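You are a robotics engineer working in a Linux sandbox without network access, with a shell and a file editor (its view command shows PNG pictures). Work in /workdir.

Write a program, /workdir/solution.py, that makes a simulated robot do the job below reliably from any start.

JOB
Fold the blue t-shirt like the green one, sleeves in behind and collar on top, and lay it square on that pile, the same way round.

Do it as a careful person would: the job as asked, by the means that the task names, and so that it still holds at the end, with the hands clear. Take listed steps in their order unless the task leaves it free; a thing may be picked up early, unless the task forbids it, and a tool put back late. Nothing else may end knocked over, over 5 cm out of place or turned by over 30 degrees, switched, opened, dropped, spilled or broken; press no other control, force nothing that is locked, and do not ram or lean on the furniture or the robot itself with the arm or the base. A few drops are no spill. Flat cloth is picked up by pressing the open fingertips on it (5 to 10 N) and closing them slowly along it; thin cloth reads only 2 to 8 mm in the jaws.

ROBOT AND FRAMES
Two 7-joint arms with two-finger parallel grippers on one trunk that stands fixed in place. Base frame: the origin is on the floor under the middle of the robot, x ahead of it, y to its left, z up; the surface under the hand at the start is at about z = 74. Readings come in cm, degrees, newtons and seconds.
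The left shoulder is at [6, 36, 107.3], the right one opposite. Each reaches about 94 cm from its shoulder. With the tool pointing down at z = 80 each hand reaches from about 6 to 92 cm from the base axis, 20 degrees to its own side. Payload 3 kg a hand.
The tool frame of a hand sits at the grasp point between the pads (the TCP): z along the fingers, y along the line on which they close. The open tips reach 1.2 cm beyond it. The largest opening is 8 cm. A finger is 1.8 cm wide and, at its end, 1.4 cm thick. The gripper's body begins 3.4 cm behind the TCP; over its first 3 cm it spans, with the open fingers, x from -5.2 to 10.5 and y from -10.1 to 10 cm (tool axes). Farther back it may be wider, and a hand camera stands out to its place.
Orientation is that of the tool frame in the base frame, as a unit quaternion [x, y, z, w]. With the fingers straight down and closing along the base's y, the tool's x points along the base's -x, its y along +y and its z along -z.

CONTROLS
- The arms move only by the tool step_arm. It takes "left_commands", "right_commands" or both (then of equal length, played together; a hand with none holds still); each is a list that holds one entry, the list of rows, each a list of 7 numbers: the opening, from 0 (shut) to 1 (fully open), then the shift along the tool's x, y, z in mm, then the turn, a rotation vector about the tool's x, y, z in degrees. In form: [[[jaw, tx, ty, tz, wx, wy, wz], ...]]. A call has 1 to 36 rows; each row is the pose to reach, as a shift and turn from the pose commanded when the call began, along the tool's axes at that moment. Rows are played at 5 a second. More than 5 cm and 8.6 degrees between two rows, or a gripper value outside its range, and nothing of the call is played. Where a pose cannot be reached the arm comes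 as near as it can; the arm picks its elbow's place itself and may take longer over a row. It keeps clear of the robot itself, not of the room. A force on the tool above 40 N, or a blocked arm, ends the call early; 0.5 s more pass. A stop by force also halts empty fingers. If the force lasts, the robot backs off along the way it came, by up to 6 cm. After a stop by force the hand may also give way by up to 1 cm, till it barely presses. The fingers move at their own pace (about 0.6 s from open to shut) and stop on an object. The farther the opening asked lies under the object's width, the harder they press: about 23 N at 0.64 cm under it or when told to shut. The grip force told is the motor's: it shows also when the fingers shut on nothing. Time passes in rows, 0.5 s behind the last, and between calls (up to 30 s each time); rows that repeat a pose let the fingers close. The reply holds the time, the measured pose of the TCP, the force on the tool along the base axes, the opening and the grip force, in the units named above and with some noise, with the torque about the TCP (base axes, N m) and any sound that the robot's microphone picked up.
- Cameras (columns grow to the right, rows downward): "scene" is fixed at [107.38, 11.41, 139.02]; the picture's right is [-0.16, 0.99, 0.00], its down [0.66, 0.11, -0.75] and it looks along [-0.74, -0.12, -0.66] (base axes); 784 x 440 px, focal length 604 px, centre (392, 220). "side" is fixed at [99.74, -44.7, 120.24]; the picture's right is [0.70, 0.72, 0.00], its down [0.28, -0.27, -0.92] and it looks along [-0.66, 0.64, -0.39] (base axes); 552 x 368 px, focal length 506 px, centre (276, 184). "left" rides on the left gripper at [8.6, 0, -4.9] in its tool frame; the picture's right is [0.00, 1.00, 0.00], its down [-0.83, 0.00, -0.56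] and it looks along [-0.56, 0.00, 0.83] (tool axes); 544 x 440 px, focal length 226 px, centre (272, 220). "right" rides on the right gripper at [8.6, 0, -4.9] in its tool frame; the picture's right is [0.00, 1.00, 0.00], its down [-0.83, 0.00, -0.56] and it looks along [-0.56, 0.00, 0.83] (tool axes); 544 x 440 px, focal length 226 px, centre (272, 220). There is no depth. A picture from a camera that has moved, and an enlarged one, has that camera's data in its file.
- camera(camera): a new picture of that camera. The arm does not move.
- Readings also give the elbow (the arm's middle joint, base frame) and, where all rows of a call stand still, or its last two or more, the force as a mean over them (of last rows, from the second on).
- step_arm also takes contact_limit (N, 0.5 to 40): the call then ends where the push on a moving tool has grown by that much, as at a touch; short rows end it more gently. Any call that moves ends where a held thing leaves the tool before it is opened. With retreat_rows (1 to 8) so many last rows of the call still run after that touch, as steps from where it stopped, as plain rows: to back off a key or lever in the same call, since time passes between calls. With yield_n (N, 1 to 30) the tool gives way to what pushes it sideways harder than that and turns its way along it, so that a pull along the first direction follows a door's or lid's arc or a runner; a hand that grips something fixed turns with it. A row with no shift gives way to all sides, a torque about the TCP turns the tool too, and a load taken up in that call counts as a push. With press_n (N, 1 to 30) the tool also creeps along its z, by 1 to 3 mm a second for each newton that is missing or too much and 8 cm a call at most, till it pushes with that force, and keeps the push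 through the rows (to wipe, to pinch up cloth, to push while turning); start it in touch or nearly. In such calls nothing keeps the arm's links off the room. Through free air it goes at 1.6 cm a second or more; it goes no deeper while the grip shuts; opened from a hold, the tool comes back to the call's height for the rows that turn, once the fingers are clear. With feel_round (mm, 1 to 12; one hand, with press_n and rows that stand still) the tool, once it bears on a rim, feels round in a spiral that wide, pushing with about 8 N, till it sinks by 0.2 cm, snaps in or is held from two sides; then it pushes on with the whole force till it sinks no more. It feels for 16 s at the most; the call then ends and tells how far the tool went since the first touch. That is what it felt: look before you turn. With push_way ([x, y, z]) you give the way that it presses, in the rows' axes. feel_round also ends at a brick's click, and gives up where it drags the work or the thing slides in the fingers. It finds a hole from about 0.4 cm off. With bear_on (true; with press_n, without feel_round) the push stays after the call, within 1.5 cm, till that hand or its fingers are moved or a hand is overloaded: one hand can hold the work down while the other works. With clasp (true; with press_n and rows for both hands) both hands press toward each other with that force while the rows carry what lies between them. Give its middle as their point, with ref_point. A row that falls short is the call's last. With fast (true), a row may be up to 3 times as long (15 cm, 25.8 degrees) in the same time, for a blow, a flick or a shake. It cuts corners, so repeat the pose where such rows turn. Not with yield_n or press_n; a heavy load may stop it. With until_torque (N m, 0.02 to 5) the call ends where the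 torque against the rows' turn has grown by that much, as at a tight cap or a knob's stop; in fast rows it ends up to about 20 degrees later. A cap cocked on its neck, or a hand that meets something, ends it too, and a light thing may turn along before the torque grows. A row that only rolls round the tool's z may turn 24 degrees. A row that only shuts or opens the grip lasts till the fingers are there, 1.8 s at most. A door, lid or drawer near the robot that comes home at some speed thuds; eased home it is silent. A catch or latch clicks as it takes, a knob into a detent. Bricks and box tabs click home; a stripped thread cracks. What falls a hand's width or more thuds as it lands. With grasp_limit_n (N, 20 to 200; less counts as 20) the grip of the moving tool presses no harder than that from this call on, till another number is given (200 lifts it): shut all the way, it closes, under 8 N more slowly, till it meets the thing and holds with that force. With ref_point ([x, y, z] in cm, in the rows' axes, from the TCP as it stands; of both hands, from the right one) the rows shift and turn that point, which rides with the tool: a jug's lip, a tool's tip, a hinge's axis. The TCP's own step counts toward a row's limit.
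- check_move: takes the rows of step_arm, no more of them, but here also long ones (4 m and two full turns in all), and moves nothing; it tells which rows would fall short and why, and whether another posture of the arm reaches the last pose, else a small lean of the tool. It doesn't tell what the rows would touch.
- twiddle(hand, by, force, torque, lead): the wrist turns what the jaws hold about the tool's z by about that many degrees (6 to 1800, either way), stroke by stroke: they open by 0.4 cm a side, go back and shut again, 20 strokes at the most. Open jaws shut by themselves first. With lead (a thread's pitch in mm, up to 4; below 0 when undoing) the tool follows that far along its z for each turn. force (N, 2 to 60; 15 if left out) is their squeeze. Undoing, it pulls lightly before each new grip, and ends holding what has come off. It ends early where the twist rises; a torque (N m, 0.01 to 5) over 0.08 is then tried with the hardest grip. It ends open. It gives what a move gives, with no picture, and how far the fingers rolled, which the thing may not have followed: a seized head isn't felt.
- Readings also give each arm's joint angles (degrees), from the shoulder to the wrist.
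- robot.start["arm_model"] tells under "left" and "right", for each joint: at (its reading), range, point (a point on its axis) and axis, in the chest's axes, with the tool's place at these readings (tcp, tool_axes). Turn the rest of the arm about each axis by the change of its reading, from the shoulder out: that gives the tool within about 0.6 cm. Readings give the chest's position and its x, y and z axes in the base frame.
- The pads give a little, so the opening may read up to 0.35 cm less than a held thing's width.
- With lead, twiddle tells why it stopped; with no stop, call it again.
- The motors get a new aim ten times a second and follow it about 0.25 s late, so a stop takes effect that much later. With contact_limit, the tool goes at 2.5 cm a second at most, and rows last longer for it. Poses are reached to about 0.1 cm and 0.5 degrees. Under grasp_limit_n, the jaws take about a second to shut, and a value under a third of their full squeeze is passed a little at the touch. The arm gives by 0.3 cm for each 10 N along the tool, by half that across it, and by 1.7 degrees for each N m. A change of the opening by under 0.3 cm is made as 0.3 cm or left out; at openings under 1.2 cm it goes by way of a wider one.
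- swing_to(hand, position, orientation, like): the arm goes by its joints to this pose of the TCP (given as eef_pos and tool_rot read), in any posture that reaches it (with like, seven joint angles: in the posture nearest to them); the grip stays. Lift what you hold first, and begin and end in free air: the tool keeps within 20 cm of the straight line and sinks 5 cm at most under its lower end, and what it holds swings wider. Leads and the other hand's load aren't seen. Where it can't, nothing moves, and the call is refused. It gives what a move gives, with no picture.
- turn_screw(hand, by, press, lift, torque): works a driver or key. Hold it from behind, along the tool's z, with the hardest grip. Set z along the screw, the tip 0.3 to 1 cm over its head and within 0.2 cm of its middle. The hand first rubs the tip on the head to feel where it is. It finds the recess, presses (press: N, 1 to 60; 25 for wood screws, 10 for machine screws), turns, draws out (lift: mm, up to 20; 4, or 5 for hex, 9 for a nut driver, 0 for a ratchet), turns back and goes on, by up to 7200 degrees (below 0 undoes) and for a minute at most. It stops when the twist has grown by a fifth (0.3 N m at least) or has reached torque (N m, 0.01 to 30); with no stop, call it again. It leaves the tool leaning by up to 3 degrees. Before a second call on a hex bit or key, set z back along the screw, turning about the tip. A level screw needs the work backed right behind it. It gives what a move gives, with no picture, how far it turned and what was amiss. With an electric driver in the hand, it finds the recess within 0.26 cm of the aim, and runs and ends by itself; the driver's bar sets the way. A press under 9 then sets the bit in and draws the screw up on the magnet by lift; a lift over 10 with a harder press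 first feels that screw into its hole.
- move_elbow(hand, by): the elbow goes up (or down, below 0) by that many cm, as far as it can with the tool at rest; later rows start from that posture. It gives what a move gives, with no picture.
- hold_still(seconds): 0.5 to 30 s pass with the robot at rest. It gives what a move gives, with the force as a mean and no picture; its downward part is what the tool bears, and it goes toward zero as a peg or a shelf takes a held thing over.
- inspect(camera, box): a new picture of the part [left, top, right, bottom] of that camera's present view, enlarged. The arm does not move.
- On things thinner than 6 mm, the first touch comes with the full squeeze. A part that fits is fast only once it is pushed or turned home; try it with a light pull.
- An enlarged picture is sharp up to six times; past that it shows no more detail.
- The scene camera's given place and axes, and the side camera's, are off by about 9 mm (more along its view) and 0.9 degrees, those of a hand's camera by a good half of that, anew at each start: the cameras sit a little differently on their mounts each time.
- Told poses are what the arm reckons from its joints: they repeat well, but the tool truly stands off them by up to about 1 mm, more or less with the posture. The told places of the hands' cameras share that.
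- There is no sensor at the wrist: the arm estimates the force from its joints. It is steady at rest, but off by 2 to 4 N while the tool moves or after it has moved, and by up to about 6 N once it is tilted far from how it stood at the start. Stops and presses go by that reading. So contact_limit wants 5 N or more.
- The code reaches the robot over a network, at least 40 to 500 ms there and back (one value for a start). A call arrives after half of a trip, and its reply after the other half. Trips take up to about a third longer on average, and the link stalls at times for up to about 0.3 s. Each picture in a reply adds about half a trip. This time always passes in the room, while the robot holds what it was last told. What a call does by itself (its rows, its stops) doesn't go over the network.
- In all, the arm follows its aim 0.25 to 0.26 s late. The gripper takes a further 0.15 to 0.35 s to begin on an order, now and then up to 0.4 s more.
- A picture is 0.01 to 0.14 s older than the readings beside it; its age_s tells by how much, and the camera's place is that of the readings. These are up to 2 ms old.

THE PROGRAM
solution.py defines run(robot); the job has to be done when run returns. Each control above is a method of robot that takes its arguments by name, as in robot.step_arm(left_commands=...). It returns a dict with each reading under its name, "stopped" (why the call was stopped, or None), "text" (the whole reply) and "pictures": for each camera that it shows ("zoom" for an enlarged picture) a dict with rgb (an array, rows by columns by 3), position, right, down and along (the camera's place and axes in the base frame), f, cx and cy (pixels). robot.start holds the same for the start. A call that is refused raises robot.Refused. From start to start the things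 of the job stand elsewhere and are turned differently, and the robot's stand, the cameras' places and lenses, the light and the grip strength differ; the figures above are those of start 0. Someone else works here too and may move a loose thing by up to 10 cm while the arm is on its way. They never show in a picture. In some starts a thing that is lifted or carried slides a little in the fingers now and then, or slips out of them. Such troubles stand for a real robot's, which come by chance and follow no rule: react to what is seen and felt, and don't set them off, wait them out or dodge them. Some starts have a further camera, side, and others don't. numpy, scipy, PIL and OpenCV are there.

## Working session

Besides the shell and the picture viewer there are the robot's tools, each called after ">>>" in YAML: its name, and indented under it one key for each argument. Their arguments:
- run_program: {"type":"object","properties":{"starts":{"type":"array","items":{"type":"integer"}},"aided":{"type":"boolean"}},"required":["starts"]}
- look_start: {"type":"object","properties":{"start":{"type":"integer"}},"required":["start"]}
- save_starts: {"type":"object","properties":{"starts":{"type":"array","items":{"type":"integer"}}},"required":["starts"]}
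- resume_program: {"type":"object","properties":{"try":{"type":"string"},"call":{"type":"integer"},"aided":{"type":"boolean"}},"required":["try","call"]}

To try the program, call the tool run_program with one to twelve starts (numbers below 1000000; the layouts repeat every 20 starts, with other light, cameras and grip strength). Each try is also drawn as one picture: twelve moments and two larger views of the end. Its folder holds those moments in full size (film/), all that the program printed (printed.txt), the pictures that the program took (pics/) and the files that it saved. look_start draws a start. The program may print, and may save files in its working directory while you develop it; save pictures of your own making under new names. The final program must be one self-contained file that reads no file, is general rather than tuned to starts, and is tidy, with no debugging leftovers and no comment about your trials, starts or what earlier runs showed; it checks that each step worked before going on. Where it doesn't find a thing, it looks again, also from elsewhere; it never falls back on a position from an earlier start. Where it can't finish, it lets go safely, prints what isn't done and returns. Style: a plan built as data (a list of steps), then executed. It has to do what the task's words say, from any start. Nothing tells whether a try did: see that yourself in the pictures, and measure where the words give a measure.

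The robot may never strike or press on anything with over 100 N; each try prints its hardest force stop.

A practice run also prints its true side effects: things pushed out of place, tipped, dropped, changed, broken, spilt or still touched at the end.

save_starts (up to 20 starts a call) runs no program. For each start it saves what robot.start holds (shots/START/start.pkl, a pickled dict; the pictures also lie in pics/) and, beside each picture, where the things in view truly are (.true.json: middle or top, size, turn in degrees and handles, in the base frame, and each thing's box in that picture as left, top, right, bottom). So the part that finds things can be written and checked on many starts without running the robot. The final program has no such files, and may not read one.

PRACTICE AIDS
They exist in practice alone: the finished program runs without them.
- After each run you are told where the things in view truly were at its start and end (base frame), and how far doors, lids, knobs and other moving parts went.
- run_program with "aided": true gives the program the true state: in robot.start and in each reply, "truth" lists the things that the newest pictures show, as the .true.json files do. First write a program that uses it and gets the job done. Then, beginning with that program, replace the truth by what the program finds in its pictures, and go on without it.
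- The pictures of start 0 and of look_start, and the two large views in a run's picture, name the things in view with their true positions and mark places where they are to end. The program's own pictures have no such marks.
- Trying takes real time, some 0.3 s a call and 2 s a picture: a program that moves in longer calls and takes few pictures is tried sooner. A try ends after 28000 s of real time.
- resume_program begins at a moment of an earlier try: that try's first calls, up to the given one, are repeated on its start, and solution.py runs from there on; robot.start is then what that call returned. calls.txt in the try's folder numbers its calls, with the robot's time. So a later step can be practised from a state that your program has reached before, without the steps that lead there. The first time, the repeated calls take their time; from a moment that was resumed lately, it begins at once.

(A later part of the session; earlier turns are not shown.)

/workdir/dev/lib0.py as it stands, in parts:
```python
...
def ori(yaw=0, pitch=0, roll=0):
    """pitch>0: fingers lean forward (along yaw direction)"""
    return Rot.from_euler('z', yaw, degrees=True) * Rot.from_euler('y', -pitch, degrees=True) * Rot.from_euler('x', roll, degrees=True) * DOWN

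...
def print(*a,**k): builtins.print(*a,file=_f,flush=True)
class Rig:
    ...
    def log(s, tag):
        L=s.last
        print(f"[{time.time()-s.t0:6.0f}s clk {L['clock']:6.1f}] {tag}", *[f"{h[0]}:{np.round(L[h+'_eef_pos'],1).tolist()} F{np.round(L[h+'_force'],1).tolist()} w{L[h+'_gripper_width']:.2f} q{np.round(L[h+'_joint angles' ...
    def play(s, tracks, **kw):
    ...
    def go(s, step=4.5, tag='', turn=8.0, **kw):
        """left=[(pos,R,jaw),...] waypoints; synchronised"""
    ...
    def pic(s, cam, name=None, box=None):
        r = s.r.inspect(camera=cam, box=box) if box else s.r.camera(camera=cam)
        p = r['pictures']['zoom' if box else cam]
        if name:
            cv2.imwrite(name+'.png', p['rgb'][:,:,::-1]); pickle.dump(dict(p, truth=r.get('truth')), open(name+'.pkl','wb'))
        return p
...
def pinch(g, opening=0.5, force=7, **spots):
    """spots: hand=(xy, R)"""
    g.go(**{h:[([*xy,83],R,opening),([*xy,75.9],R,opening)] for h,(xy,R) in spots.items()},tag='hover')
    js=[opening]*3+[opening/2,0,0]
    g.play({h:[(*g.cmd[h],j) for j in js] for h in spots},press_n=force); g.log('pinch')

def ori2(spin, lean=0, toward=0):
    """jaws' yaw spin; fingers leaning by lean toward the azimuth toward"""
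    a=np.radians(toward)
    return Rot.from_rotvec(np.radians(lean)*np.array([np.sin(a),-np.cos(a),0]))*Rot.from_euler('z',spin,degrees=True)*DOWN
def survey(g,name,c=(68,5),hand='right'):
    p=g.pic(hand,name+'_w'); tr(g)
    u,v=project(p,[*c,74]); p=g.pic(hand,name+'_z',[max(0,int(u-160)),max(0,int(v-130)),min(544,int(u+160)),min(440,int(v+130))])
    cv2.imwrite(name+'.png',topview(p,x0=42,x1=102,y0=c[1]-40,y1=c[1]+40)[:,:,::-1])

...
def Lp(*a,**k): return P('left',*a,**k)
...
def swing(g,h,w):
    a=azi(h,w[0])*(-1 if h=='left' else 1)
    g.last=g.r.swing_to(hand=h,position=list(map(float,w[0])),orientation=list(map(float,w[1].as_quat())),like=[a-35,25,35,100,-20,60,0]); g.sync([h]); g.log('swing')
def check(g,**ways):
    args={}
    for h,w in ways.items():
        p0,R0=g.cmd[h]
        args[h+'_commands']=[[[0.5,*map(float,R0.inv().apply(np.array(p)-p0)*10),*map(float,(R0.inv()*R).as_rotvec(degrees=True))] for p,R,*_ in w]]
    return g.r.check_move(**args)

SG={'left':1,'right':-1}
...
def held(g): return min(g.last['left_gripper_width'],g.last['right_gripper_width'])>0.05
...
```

```bash
cd /workdir; for f in e4 e5 e17 e13 e18 e19; do echo "#### $f"; cat dev/$f.py; done; cat tmp/v.py
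```

```text
#### e4
def run(robot):
    g=Rig(robot)
    t=tr(g)
    oc=np.array(t['own_corners']); k=int(np.argmin(oc[:,2])); c=oc[k]+[0,0,1.5]
    R=ori(50,90); a=R.apply([0,0,1])
    g.go(right=[(c-a*15,R,1.0)],tag='pre')
    g.pic('right','pre')
    c=np.array(tr(g)['own_corners'][k])+[0,0,1.5]
    g.go(right=[(c+a*0.8,R,1.0),(None,None,0)],tag='grasp')
    tr(g)
    L=np.linalg.norm(g.pose('left')[0]-g.pose('right')[0]); print('L',L)
    h=L/2
    g.go(left=[([58,8+h*0.7,115+h*0.7],ori(-60,60)),([46,5+h,110],ori(-80,45))],right=[([58,2-h*0.7,115-h*0.7],ori(60,70)),([46,5-h,110],ori(80,45))],tag='stretch')
    g.pic('scene','h1'); tr(g)
    g.go(left=[([44,5+h,82],),([80,5+h,79],ori(-50,35)),([80,5+h,77],),(None,None,1),([60,35,110],ori(0))],right=[([44,5-h,82],),([80,5-h,79],ori(50,35)),([80,5-h,77],),(None,None,1),([60,-10,118],ori(0,-20))],tag='lay')
    p=g.pic('right','laid'); t=tr(g)
    cv2.imwrite('top.png',topview(p)[:,:,::-1])
    g.log('end')
#### e5
def run(robot):
    g=Rig(robot)
    pinch(g,left=((54.8,18.0),ori(-80,15)),right=((79,-16),ori(30,20)))
    tr(g)
    h=22
    g.go(left=[([54.8,18,88],),([56,5+h,118],ori(-75,40)),([46,5+h,115],ori(-80,45))],right=[([79,-16,88],),([62,5-h,118],ori(70,40)),([46,5-h,115],ori(80,45))],tag='stretch')
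    g.pic('scene','h1'); tr(g)
    g.go(left=[([44,5+h,82],),([82,5+h,79],ori(-50,35)),([82,5+h,77],),(None,None,1),([60,35,110],ori(0))],right=[([44,5-h,82],),([82,5-h,79],ori(50,35)),([82,5-h,77],),(None,None,1),([60,-5,118],ori(0,-20))],tag='lay')
    p=g.pic('right','laid'); t=tr(g)
    u,v=project(p,[68,5,74]); p=g.pic('right','zoom',[int(u-150),int(v-120),int(u+150),int(v+120)])
    cv2.imwrite('top.png',topview(p)[:,:,::-1])
    g.log('end')
#### e17
def run(robot):
    g=Rig(robot)
    swing(g,'right',([72,-22,100],ori(30,10))); swing(g,'left',([54,22,100],ori(-80,0)))
    pinch(g,opening=0.55,left=((55.0,17.5),ori(-80,10)),right=((78.5,-15.5),ori(30,20)))
    h=21.5; y=3
    g.go(left=[([55,17.5,88],),Lp([58,y+h,118],30),Lp([46,y+h,115],25)],right=[([78.5,-15.5,88],),Rp([62,y-h,118],30),Rp([46,y-h,115],25)],tag='stretch')
    if not held(g): return
    g.go(**both(lambda a,s:[P(a,[44,y+s*h,83],10),P(a,[78,y+s*h,79],20),P(a,[78,y+s*h,77],20),(None,None,0.6),P(a,[78,y+s*h,88],20)]),tag='lay')
    away(g,'cuffs'); t=tr(g)
    c=np.array(t['own_corners'][:2]); c=c[np.argsort(-c[:,1])]
    E=51; Y={'left':c[0,1]-1.5,'right':c[1,1]+1.5}
    O=lambda s,l,tw=15:ori2(-90*s,l,0)
    for a,s in SG.items(): swing(g,a,([42,Y[a]+s*5,92],O(s,50)))
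    g.go(**both(lambda a,s:[([42,Y[a],74],O(s,85),0.8),([E-1.9,Y[a],74],)]),tag='approach')
    g.pic('scene','g_scene'); g.pic('left','g_left')
    g.go(**both(lambda a,s:[(None,None,0)]),tag='grip')
    if not held(g): return
    y=1; h=(Y['left']-Y['right'])/2
    g.go(**both(lambda a,s:[([52,Y[a],90],O(s,70)),([58,y+s*h,122],O(s,35)),([45,y+s*h,122],O(s,25))]),tag='lift')
    g.pic('scene','h1'); tr(g)
    g.go(**both(lambda a,s:[([44,y+s*h,84],O(s,10)),([78,y+s*h,79],O(s,15)),([85,y+s*h,77.5],O(s,20)),(None,None,0.4),([88,y+s*h,79],O(s,30)),([87,y+s*h,88],O(s,35))]),tag='lay')
    away(g,'top')
    g.log('end')
#### e13
def run(robot):
    g=Rig(robot)
    yl,yr=18.6,-8.2
    swing(g,'right',([62,-14,100],ori(90,10))); swing(g,'left',([62,24,100],ori(-90,10)))
    pinch(g,opening=0.4,left=((73.5,yl),ori(-90,10)),right=((73.5,yr),ori(90,10)))
    w=lambda x,z,j=None,dy=0:dict(left=([x,yl+dy,z],None,j),right=([x,yr+dy,z],None,j))
    def seq(*ws): return {h:[a[h] for a in ws] for h in ('left','right')}
    g.go(**seq(w(73.5,106),w(79,103,dy=-8),w(79,103,dy=-8),w(79,103,dy=-8)),step=3,tag='lift')
    g.pic('side','l_side'); g.pic('scene','l_scene'); tr(g)
    if min(g.last['left_gripper_width'],g.last['right_gripper_width'])<0.1: return
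    g.go(**seq(w(79,96,dy=-8),w(60,77.5,dy=-8),w(58,76.5,dy=-8),w(58,76.5,0.4,dy=-8),w(58,86,dy=-8)),step=2.5,tag='lay')
    g.go(left=[Lp([55,35,105],0,-60)],right=[([60,-10,112],ori(0,-10),1)],tag='away')
    survey(g,'pk',(68,-3))
    for spin in (0,180):
        swing(g,'right',([74,-30,100],ori(spin))); swing(g,'left',([50,15,100],ori(0,20)))
        for y in (6,-4,-12,-20):
            out=[]
            for nm,R,Rf in (('p20',ori(0,20),ori(spin)),('p20r',ori(0,20),ori2(spin,15,90)),('p20f',ori(0,20),ori2(spin,15,0)),('v',ori(0,0),ori(spin)),('l',ori(0,20,15),ori2(spin,15,90)),('l2',ori(0,20,-15),ori2(spin,15,90))):
                t=check(g,right=[([76,y,86],Rf),([76,y,75.5],Rf)],left=[([60,y,86],R),([60,y,75.5],R)])['text']
                out.append(nm+':'+('MEET' if 'meet' in t else 'short' if 'short' in t else 'ok'))
            print(spin,y,out)
    g.log('end')
#### e18
def tuck(g,far,near,xf,xn,yf,s,name,H=10.5):
    Rf=ori(180); Rn=ori(0,20)
    swing(g,near,([48,-s*18,100],Rn)); swing(g,far,([72,s*22,100],ori(-s*170)))
    g.go(**{far:[([xf,yf,90],Rf)]}); g.go(**{near:[([xn-2,yf,90],Rn)]})
    pinch(g,opening=0.6,force=8,**{far:((xf,yf),Rf),near:((xn,yf),Rn)})
    f=lambda y,z:([xf+0.3,y,z],Rf,None)
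    n=lambda y,z:([xn-0.3,y,z],Rn,None)
    g.go(**{h:[w(yf-s*1.5,80.5),w(yf-s*(H-2),75.5+H)] for h,w in ((far,f),(near,n))},step=3,tag='lift')
    g.pic('side',name+'_side'); g.pic('scene',name+'_scene')
    g.go(**{h:[w(yf-s*(H-3),73.5+H),w(yf-s*2,78.5),w(yf-s*0.3,77),(None,None,0.4),w(yf-s*0.3,88)] for h,w in ((far,f),(near,n))},step=2.5,tag='lay')
    g.go(**{near:[([48,-s*18,100],)],far:[([72,s*22,100],)]},tag='away')
    swing(g,'right',([57,-4,112],ori(0,-10))); g.go(right=[(None,None,1)])
    survey(g,name,(68,-3))
def run(robot):
    g=Rig(robot)
    tuck(g,'left','right',75.5,59.2,5.2,1,'t1')
    tuck(g,'right','left',75.5,59.2,-10.4,-1,'t2')
    g.log('end')
#### e19
def pile(g,tag):
    r=g.r.camera(camera='right'); T={t['name']:t for t in r['truth']}
    o=[(T[n]['centre'],T[n]['yaw']) if n in T else None for n in ('folded green t-shirt','folded grey t-shirt')]
    print('PILE',tag,o); return o
def run(robot):
    g=Rig(robot)
    g.go(right=[([58,-28,108],ori(0,-10),1)])
    (c,yaw),_=pile(g,'start'); c=np.array(c[:2]); th=yaw+90
    R=ori(90+th)
    for F,op in ((6,0.8),(12,0.8)):
      for d,rot in (([0,9],0),([0,-9],0)):
        g.go(right=[([*c,88],R,op),([*c,80.0],)],tag='hover')
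        p=g.cmd['right'][0]
        g.play({'right':[(p,R,op)]*4+[(p+np.array([*d,0])*i/8,R,op) for i in range(1,9)]},press_n=F); g.log('drag')
        g.go(right=[([*(c+d),90],),([58,-28,108],ori(0,-10),1)])
        (c,yaw),_=pile(g,f'press {F} {d}'); c=np.array(c[:2]); th=yaw+90; R=ori(90+th)
    a=np.radians(th); v=np.array([-np.sin(a),np.cos(a)])
    R=ori(90+th,18); s=c-v*13
    g.go(right=[([*s,88],R,1),([*s,75.8],),([*(c-v*10.9),75.8],)],tag='side')
    g.go(right=[([*(c-v*10.9+[0,9]),75.8],)],step=1.2,tag='push')
    g.pic('scene','push1')
    g.go(right=[([*(c-v*13+[0,9]),75.8],),([*(c-v*13+[0,9]),90],),([58,-28,108],ori(0,-10),1)])
    (c,yaw),_=pile(g,f'side left'); c=np.array(c[:2]); th=yaw+90
    a=np.radians(th); v=np.array([-np.sin(a),np.cos(a)])
    R=ori2(90+th,38,th-90); s=c+v*13
    g.go(right=[([*s,90],R,1),([*s,75.9],),([*(c+v*11),75.9],)],tag='side')
    g.go(right=[([*(c+v*11-[0,9]),75.9],)],step=1.2,tag='push')
    g.pic('scene','push2')
    g.go(right=[([*(c+v*13-[0,9]),75.9],),([*(c+v*13-[0,9]),90],),([58,-28,108],ori(0,-10),1)])
    pile(g,f'side back')
import sys,cv2,numpy as np
# v.py ncol scale files...
n=int(sys.argv[1]); sc=float(sys.argv[2]); ims=[]
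for f in sys.argv[3:]:
    a=cv2.imread(f)
    if a is None: print('missing',f); continue
    a=cv2.resize(a,None,fx=sc,fy=sc,interpolation=cv2.INTER_CUBIC if sc>1 else cv2.INTER_AREA)
    cv2.putText(a,'/'.join(f.split('/')[-2:]),(3,14),0,0.45,(0,255,255),1); ims.append(a)
H=max(a.shape[0] for a in ims); W=max(a.shape[1] for a in ims)
m=np.zeros((H*((len(ims)+n-1)//n),W*n,3),np.uint8)
for i,a in enumerate(ims): m[i//n*H:i//n*H+a.shape[0],i%n*W:i%n*W+a.shape[1]]=a
cv2.imwrite('/workdir/tmp/v.jpg',m,[1,88]); print(m.shape)
```

View /workdir/tmp/v.jpg

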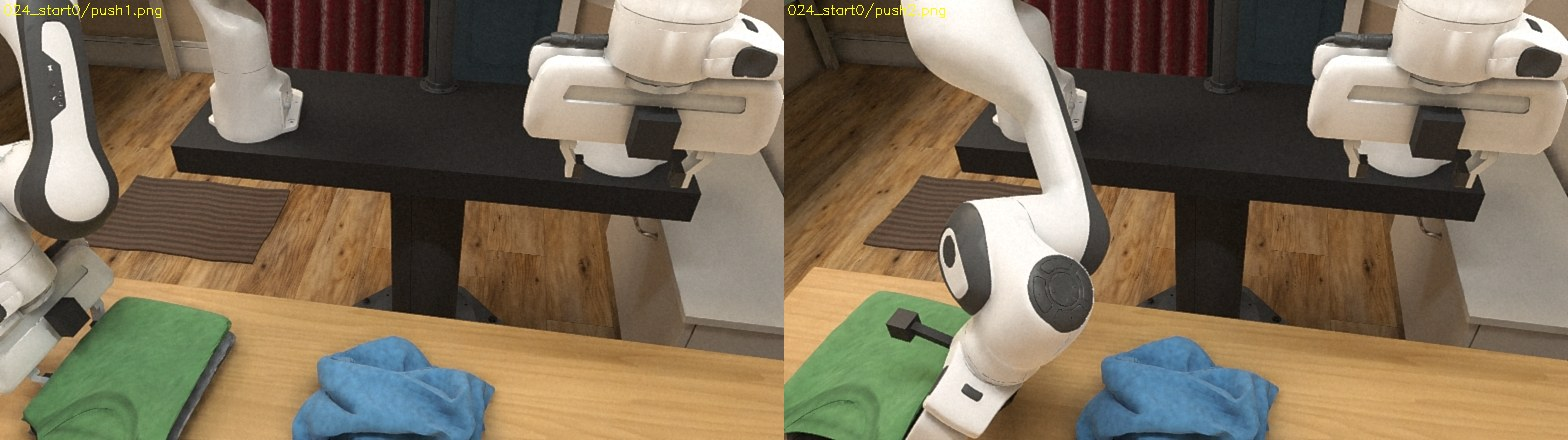

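```bash
cd /workdir; ls runs; ls runs/022* runs/017* runs/023* runs/005*; cat runs/022*/calls.txt | cut -c1-150 | head -80; python3 tmp/v.py 3 0.8 runs/005*/top.png runs/022*/cuffs.png runs/006*/top.png runs/017*/pk.png runs/023*/t1.png runs/023*/t2.png
```

```text
002_start0
003_start0
004_start0
005_start0
006_start0
007_start0
008_start0
009_start0
010_start0
011_start0
011_start1
011_start2
011_start3
012_start0
013_start0
014_start0
015_start0
016_start0
017_start0
018_start0
019_start0
020_start0
021_start0
022_start0
023_start0
024_start0
024_start16
runs/005_start0:
calls.txt
film
film.png
h1.pkl
h1.png
laid.pkl
laid.png
pics
pre.pkl
pre.png
printed.txt
solution.py
top.png

runs/017_start0:
calls.txt
film
film.png
l_scene.pkl
l_scene.png
l_side.pkl
l_side.png
log.txt
pics
pk.png
pk_w.pkl
pk_w.png
pk_z.pkl
pk_z.png
printed.txt
solution.py

runs/022_start0:
calls.txt
cuffs.png
cuffs_w.pkl
cuffs_w.png
cuffs_z.pkl
cuffs_z.png
film
film.png
g_left.pkl
g_left.png
g_scene.pkl
g_scene.png
log.txt
pics
printed.txt
solution.py

runs/023_start0:
calls.txt
film
film.png
log.txt
pics
printed.txt
solution.py
t1.png
t1_scene.pkl
t1_scene.png
t1_side.pkl
t1_side.png
t1_w.pkl
t1_w.png
t1_z.pkl
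t1_z.png
t2.png
t2_scene.pkl
t2_scene.png
t2_side.pkl
t2_side.png
t2_w.pkl
t2_w.png
t2_z.pkl
t2_z.png
1 1.7 s step_arm
2 2.1 s camera
3 2.7 s inspect
4 3.3 s inspect
5 4.0 s inspect
6 6.9 s step_arm
7 11.8 s step_arm
8 15.4 s step_arm
9 19.3 s step_arm
10 22.4 s step_arm
11 22.8 s camera
12 23.4 s camera
13 24.0 s camera
14 24.7 s camera
15 27.6 s step_arm
16 27.9 s camera
17 32.1 s step_arm
18 36.1 s step_arm
19 39.4 s step_arm
20 39.8 s camera
21 40.3 s camera
22 43.6 s step_arm
23 44.0 s camera
24 48.3 s step_arm
25 51.5 s step_arm
26 52.0 s camera
27 60.0 s step_arm
28 60.4 s camera
29 64.7 s swing_to
30 68.0 s swing_to
31 70.5 s step_arm
32 78.4 s step_arm
33 82.5 s step_arm
34 93.4 s step_arm
35 96.3 s step_arm
36 96.8 s camera
37 97.3 s inspect
38 101.7 s swing_to
39 105.3 s swing_to
40 107.3 s step_arm
41 107.7 s camera
42 108.4 s camera
43 110.5 s step_arm
(896, 2304, 3)
```

View /workdir/tmp/v.jpg

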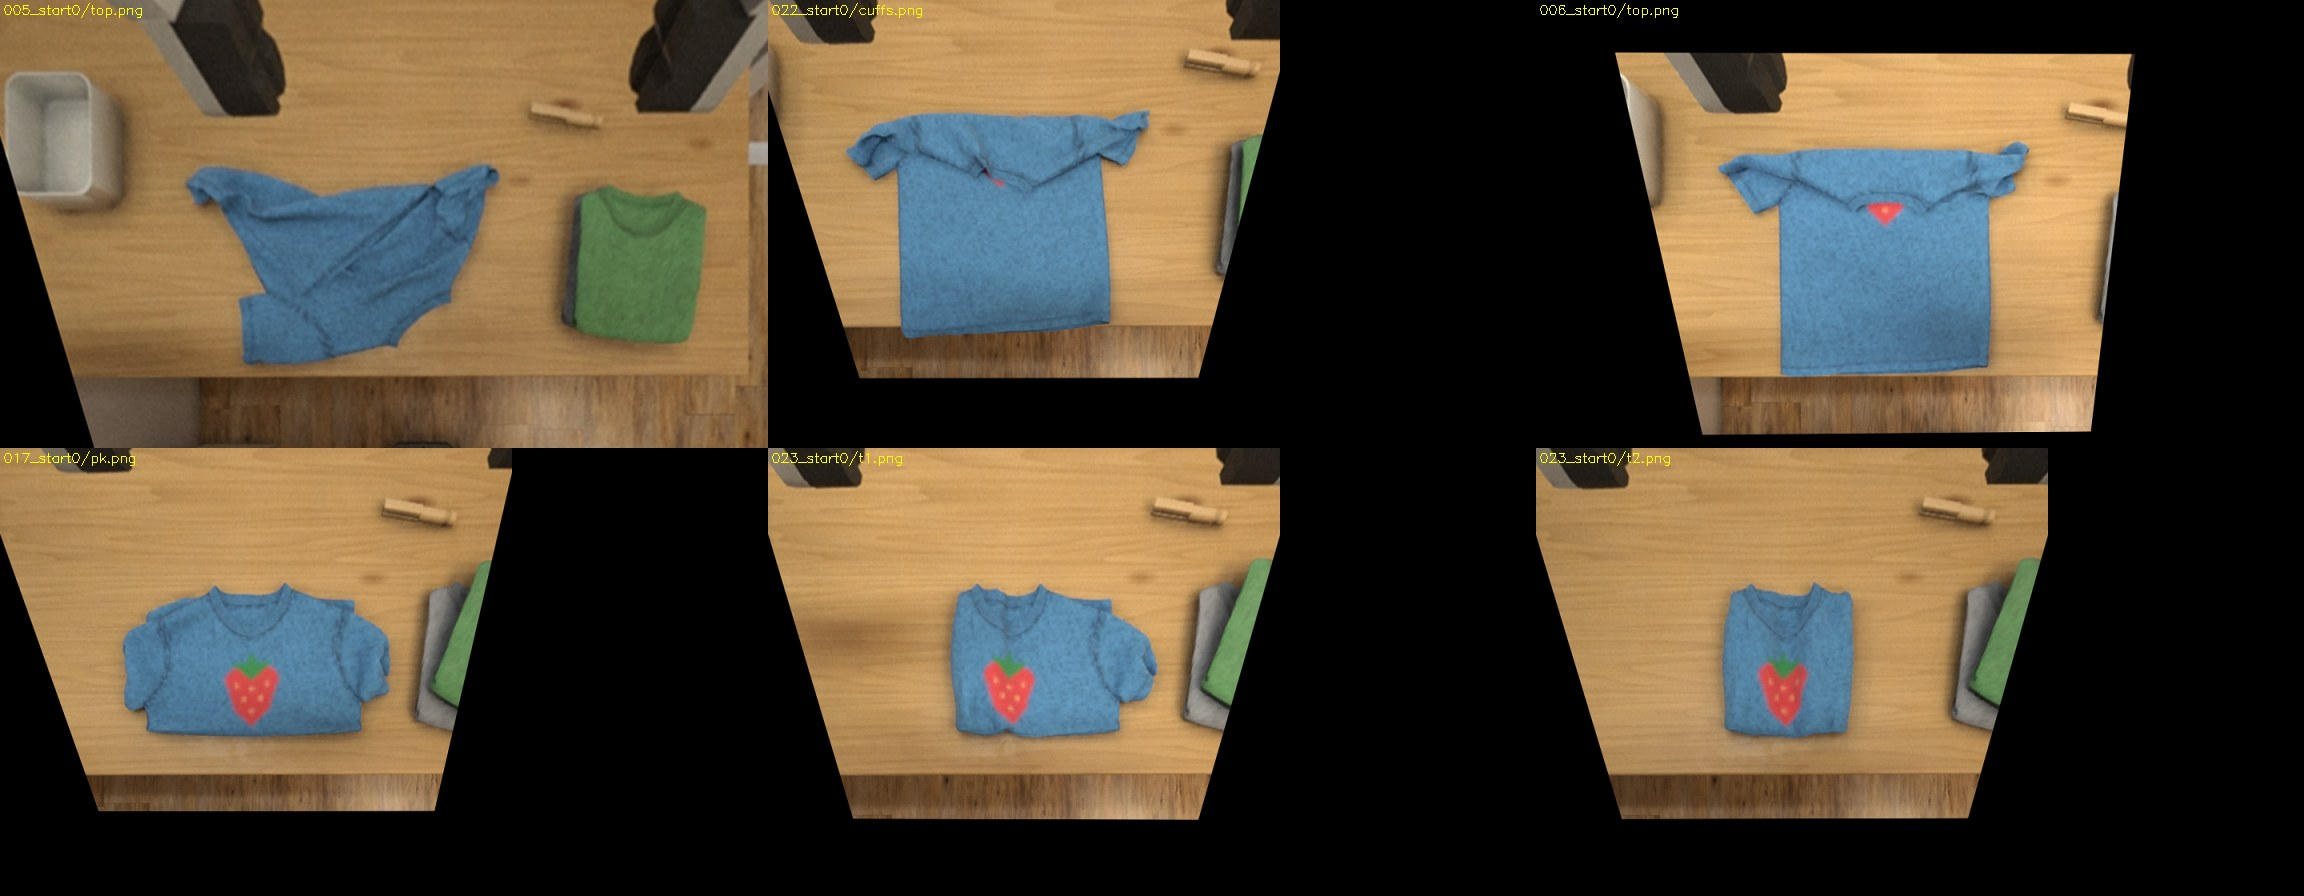

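```bash
cd /workdir; cat > dev/e20.py <<'EOF'
def pile(g,tag):
    r=g.r.camera(camera='right'); T={t['name']:t for t in r['truth']}
    o=[(T[n]['centre'],T[n]['yaw']) if n in T else None for n in ('folded green t-shirt','folded grey t-shirt')]
    print('PILE',tag,o); return complex(*o[0][0][:2]), o[0][1]+90
def xy(c): return [c.real,c.imag]
def cis(d): return np.exp(1j*np.radians(d))
def push(g,h,c0,t0,c1,t1,side,lean,z):
    dt=np.radians(t1-t0) or 1e-6; d0=(c1-c0)*1j*dt/(np.exp(1j*dt)-1); b=d0/cis(t0)
    ru=np.clip((64*dt-side*9.45*b.real)/b.imag,-5.5,5.5); print('push ru',ru,'ang',np.degrees(np.angle(b/(1j*side))))
    def at(s,gap,zz):
        c=c0+d0*(np.exp(1j*dt*s)-1)/(1j*dt); t=t0+np.degrees(dt)*s
        return ([*xy(c+cis(t)*complex(ru,-side*(9.45+gap))),zz],ori2(90+t,lean,t+90*side),1)
    gap=0.9*np.cos(np.radians(lean))+1.2*np.sin(np.radians(lean))
    swing(g,h,at(0,gap+3,92))
    g.go(**{h:[at(0,gap+3,80),at(0,gap+3,z)]},tag='down')
    g.go(**{h:[at(s,gap,z) for s in np.linspace(0,1,6)]},step=1.5,tag='push')
    g.pic('scene','push%d'%side)
    g.go(**{h:[at(1,gap+2.5,z+0.5),at(1,gap+4,92)]},tag='up')
def look(g,name,y):
    swing(g,'right',([57,y,112],ori(0,-10))); g.go(right=[(None,None,1)]); survey(g,name,(66,y+2))
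def run(robot):
    g=Rig(robot)
    swing(g,'right',([62,-14,100],ori(90,10))); swing(g,'left',([62,24,100],ori(-90,10)))
    pinch(g,opening=0.55,left=((72.2,18.6),ori(-90,10)),right=((73.6,-8.1),ori(90,10)))
    yc=17
    def w(x,z,j=None,y=yc,R=None,t=0): return {h:([*xy(complex(0,y)+x+cis(t)*1j*s*13.4),z],R,j) for h,s in SG.items()}
    def seq(*ws): return {h:[a[h] for a in ws] for h in ('left','right')}
    g.go(**seq(w(73,104,y=5.3),w(75,102),w(75,102),w(75,102)),step=3,tag='lift')
    if not held(g): return
    g.go(**seq(w(75,96),w(57,77.5),w(55,76.5),w(55,76.5,0.4),w(55,88)),step=2.5,tag='lay')
    g.go(left=[Lp([50,40,105],0,-60)],tag='away')
    look(g,'half',-5)
    c0,t0=pile(g,'home')
    push(g,'right',c0,t0,complex(64.5,-14),-8,1,18,76.0)
    look(g,'pushed',-5)
    c,t=pile(g,'work')
    R=ori(0,15)
    swing(g,'right',([56,3,95],R)); swing(g,'left',([56,31,95],R))
    pinch(g,opening=0.55,force=8,left=((56.0,yc+13.4),R),right=((56.0,yc-13.4),R))
    e=cis(t); R2=ori(t,15)
    def w(u,z,j=None): return {h:([*xy(c+e*complex(u,s*13.4)),z],R2,j) for h,s in SG.items()}
    u0=-11.45+1.6
    up={h:([68,yc+s*13.4,107],R,None) for h,s in SG.items()}
    g.go(**seq(up,w(u0+21,107),w(u0+21,107),w(u0+21,107)),step=3,tag='lift')
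    g.pic('scene','d_scene'); g.pic('side','d_side')
    if not held(g): return
    g.go(**seq(w(u0+21,100),w(u0+2,81.7),w(u0,80),w(u0,80,0.4),w(u0,92)),step=2.5,tag='lay')
    g.go(left=[Lp([50,35,105],0,-60)],tag='away')
    look(g,'onpile',-14); pile(g,'after D')
    g.log('end')
EOF
cat dev/lib0.py dev/e20.py > solution.py
```

```text
(no output)
```

>>> resume_program:
  try: "022_start0"
  call: 37
  aided: true

```text
start 0: the program crashed; ended at 134 s after 12 calls; force stops 0; side effects: none; picture: runs/025_start0/film.png
truly, at the start (base frame, cm): blue t-shirt middle [68.2, 2.8, 76.6], its own corners (two of the hem, then the upper outer ends) [[70.1, 2.5, 74.1], [65.6, 7.4, 74.1], [62.8, 10.6, 74.5], [76.1, -3.2, 74.1]], the middle of its top edge [66.0, 14.0, 74.1], 24% lying open; folded green t-shirt middle [67.4, -37.0, 77.1], turned -96.0 degrees; folded grey t-shirt middle [68.4, -37.3, 75.0], turned -99.0 degrees
truly, at the end (base frame, cm): blue t-shirt middle [63.6, 17.5, 74.9], its own corners (two of the hem, then the upper outer ends) [[70.1, 32.8, 74.2], [71.6, 3.7, 74.1], [64.0, -1.1, 74.1], [62.9, 35.0, 74.1]], the middle of its top edge [74.4, 17.0, 75.7], 48% lying open
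Traceback (most recent call last):
  File "solution.py", line 150, in run
    c0,t0=pile(g,'home')
          ~~~~^^^^^^^^^^
  File "solution.py", line 121, in pile
    print('PILE',tag,o); return complex(*o[0][0][:2]), o[0][1]+90
                                         ~~~~^^^
TypeError: 'NoneType' object is not subscriptable
```

```bash
cd /workdir; d=$(ls -d runs/* | tail -1); cat $d/log.txt | cut -c1-330; python3 tmp/v.py 3 0.8 $d/half.png $d/push1.png $d/pushed.png $d/d_scene.png $d/d_side.png $d/onpile.png
```

```text
[     4s clk  100.8] swing l:[52.0,35.0,107.6]F[0.1,-0.6,0.4]w4.85q[25,-16,-23,134,-7,61,6] r:[62.0,-14.0,100.0]F[-2.1,2.1,0.4]w8.01q[-48,36,75,114,-31,55,-50] 
[     8s clk  105.0] swing l:[62.0,24.0,100.0]F[0.8,-0.7,-0.3]w4.85q[-66,47,86,118,-43,62,-50] r:[62.0,-14.0,100.0]F[-0.7,2.0,0.1]w8.01q[-48,36,75,114,-31,55,-50] 
[    17s clk  108.0] hover l:[72.1,18.6,75.9]F[0.5,0.3,-0.2]w4.23q[-31,70,55,90,-57,50,-50] r:[73.6,-8.2,75.9]F[0.7,1.2,1.2]w4.39q[-13,69,46,79,-46,49,-49] 
[    86s clk  116.0] pinch l:[72.2,18.4,75.6]F[0.4,-0.6,8.8]w0.41q[-31,70,54,90,-57,50,-50] r:[73.7,-8.1,75.7]F[-0.7,-1.4,7.0]w0.24q[-12,69,46,78,-46,48,-49] 
[   120s clk  120.2] lift l:[74.9,30.5,101.5]F[-0.8,-1.1,-0.9]w0.39q[-47,53,71,86,-41,74,-64] r:[75.0,3.5,101.7]F[-2.1,0.4,1.0]w0.24q[5,61,51,48,-36,79,-50] 
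[   159s clk  125.9] lay l:[54.8,30.4,87.5]F[0.4,0.1,-0.1]w3.20q[-75,46,76,136,-53,45,-52] r:[54.9,3.5,87.8]F[0.5,-0.1,0.0]w3.23q[-16,45,57,112,-44,43,-26] 
[   162s clk  127.9] away l:[49.8,40.0,104.4]F[-0.7,0.6,0.1]w3.20q[-114,42,116,138,-40,68,-34] r:[54.9,3.5,87.8]F[-0.8,0.5,0.6]w3.23q[-16,45,57,112,-44,43,-26] 
[   164s clk  130.5] swing l:[49.8,40.0,104.6]F[-0.8,-0.4,-0.4]w3.20q[-114,41,116,138,-39,68,-34] r:[57.0,-5.0,112.0]F[-0.2,0.9,0.1]w3.23q[24,12,6,94,4,82,29] 
[   166s clk  132.2]  l:[49.8,40.0,104.6]F[-0.6,-0.4,-0.4]w3.20q[-114,41,116,138,-39,68,-34] r:[57.0,-5.0,112.0]F[-0.1,0.9,0.1]w8.01q[24,12,6,94,4,83,29] 
   truth ([[70.1, 32.8, 74.2], [71.6, 3.7, 74.1], [64.0, -1.1, 74.1], [62.9, 35.0, 74.1]], [74.4, 17.0, 75.7], 0.48)
PILE home [None, None]
missing runs/025_start0/push1.png
missing runs/025_start0/pushed.png
missing runs/025_start0/d_scene.png
missing runs/025_start0/d_side.png
missing runs/025_start0/onpile.png
(384, 1536, 3)[ WARN:0@0.040] global loadsave.cpp:275 findDecoder imread_('runs/025_start0/push1.png'): can't open/read file: check file path/integrity
[ WARN:0@0.040] global loadsave.cpp:275 findDecoder imread_('runs/025_start0/pushed.png'): can't open/read file: check file path/integrity
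[ WARN:0@0.040] global loadsave.cpp:275 findDecoder imread_('runs/025_start0/d_scene.png'): can't open/read file: check file path/integrity
[ WARN:0@0.040] global loadsave.cpp:275 findDecoder imread_('runs/025_start0/d_side.png'): can't open/read file: check file path/integrity
[ WARN:0@0.040] global loadsave.cpp:275 findDecoder imread_('runs/025_start0/onpile.png'): can't open/read file: check file path/integrity
```

View /workdir/tmp/v.jpg

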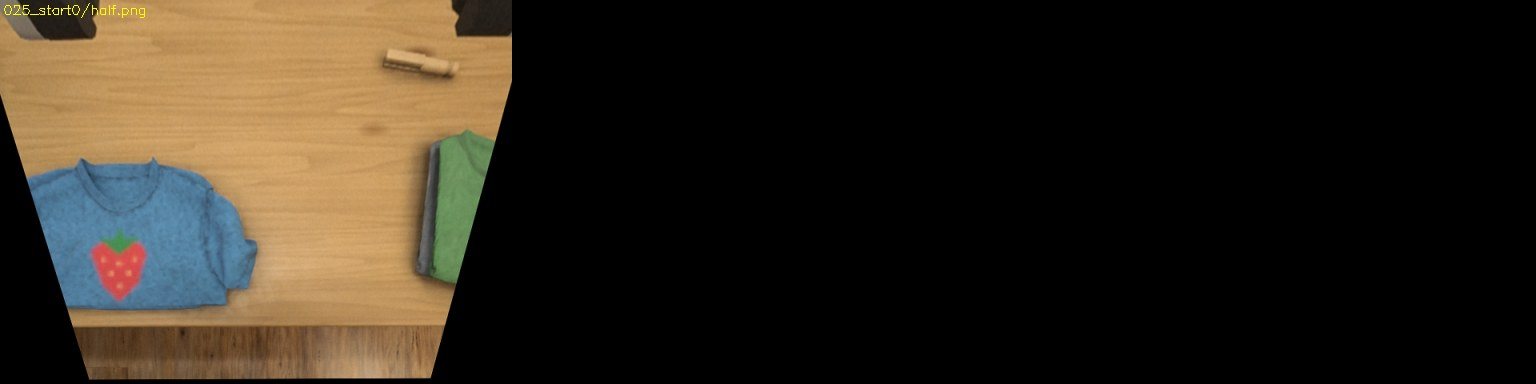

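```bash
cd /workdir; python3 - <<'EOF'
s=open('dev/e20.py').read()
s=s.replace("    look(g,'half',-5)\n    c0,t0=pile(g,'home')","    look(g,'half',-28)\n    c0,t0=pile(g,'home')")
s=s.replace("look(g,'pushed',-5)","look(g,'pushed',-12)")
s=s.replace("    g.log('end')\n","""    c,t=pile(g,'work2'); e=cis(t)
    for s in (1,-1):
        tuck(g,c,t,s,'t%d'%s)
    c,t=pile(g,'after E')
    swing(g,'left',Lp([45,35,105],0,-30))
    push(g,'right',c,t,c0,t0,-1,33,76.3)
    look(g,'final',-35); pile(g,'final')
    g.log('end')
def tuck(g,c,t,s,name,H=10.5):
    e=cis(t); far,near='right','left'; Z=4.2
    Rf=ori(180+t); Rn=ori(t,25)
    F=lambda v,z,du=0:([*xy(c+e*complex(6.9+du,s*v)),z+Z],Rf,None)
    N=lambda v,z,du=0:([*xy(c+e*complex(-9.5-du,s*v)),z+Z],Rn,None)
    swing(g,near,([46,14,100],Rn)); swing(g,far,([72,-30,100],ori(170)))
    g.go(**{far:[F(7.8,86)]})
    print(check(g,**{far:[F(7.8,80),F(7.8,75.5),F(-0.7,86)],near:[N(7.8,86,2),N(7.8,75.5),N(-0.7,86)]})['text'][:400])
    g.go(**{near:[N(7.8,86,2)]})
    op=0.6
    g.go(**{h:[(*w(7.8,80)[:2],op),(*w(7.8,75.9)[:2],op)] for h,w in ((far,F),(near,N))},tag='hover')
    g.play({h:[(*g.cmd[h],j) for j in [op]*3+[op/2,0,0]] for h in SG},press_n=8); g.log('pinch')
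    g.go(**{h:[w(6.3,80.5,.3),w(7.8-(H-2),75.5+H,.3)] for h,w in ((far,F),(near,N))},step=3,tag='lift')
    g.pic('side',name+'_side'); g.pic('scene',name+'_scene')
    g.go(**{h:[w(7.8-(H-3),73.5+H,.3),w(5.8,78.5,.3),w(7.5,77,.3),(None,None,0.4),w(7.5,86)] for h,w in ((far,F),(near,N))},step=2.5,tag='lay')
    g.go(**{near:[([46,14,100],)],far:[([72,-30,100],)]},tag='away')
    look(g,name,-14)
""")
open('dev/e20.py','w').write(s)
EOF
cat dev/lib0.py dev/e20.py > solution.py
```

```text
(no output)
```

>>> resume_program:
  try: "022_start0"
  call: 37
  aided: true

```text
start 0: the program ran to its end; ended at 292 s after 81 calls; force stops 2, the hardest at 40 N; side effects: wh pile was pushed out of place; picture: runs/026_start0/film.png
truly, at the start (base frame, cm): blue t-shirt middle [68.2, 2.8, 76.6], its own corners (two of the hem, then the upper outer ends) [[70.1, 2.5, 74.1], [65.6, 7.4, 74.1], [62.8, 10.6, 74.5], [76.1, -3.2, 74.1]], the middle of its top edge [66.0, 14.0, 74.1], 24% lying open; folded green t-shirt middle [67.4, -37.0, 77.1], turned -96.0 degrees; folded grey t-shirt middle [68.4, -37.3, 75.0], turned -99.0 degrees
truly, at the end (base frame, cm): blue t-shirt middle [62.4, -24.3, 79.3], its own corners (two of the hem, then the upper outer ends) [[69.1, -12.3, 74.8], [74.4, -31.2, 78.3], [62.4, -31.1, 79.0], [56.0, -14.7, 74.1]], the middle of its top edge [72.2, -25.6, 78.7], 29% lying open; folded green t-shirt middle [68.2, -24.4, 77.1], turned -100.0 degrees; folded grey t-shirt middle [69.2, -23.5, 75.0], turned -98.0 degrees
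```

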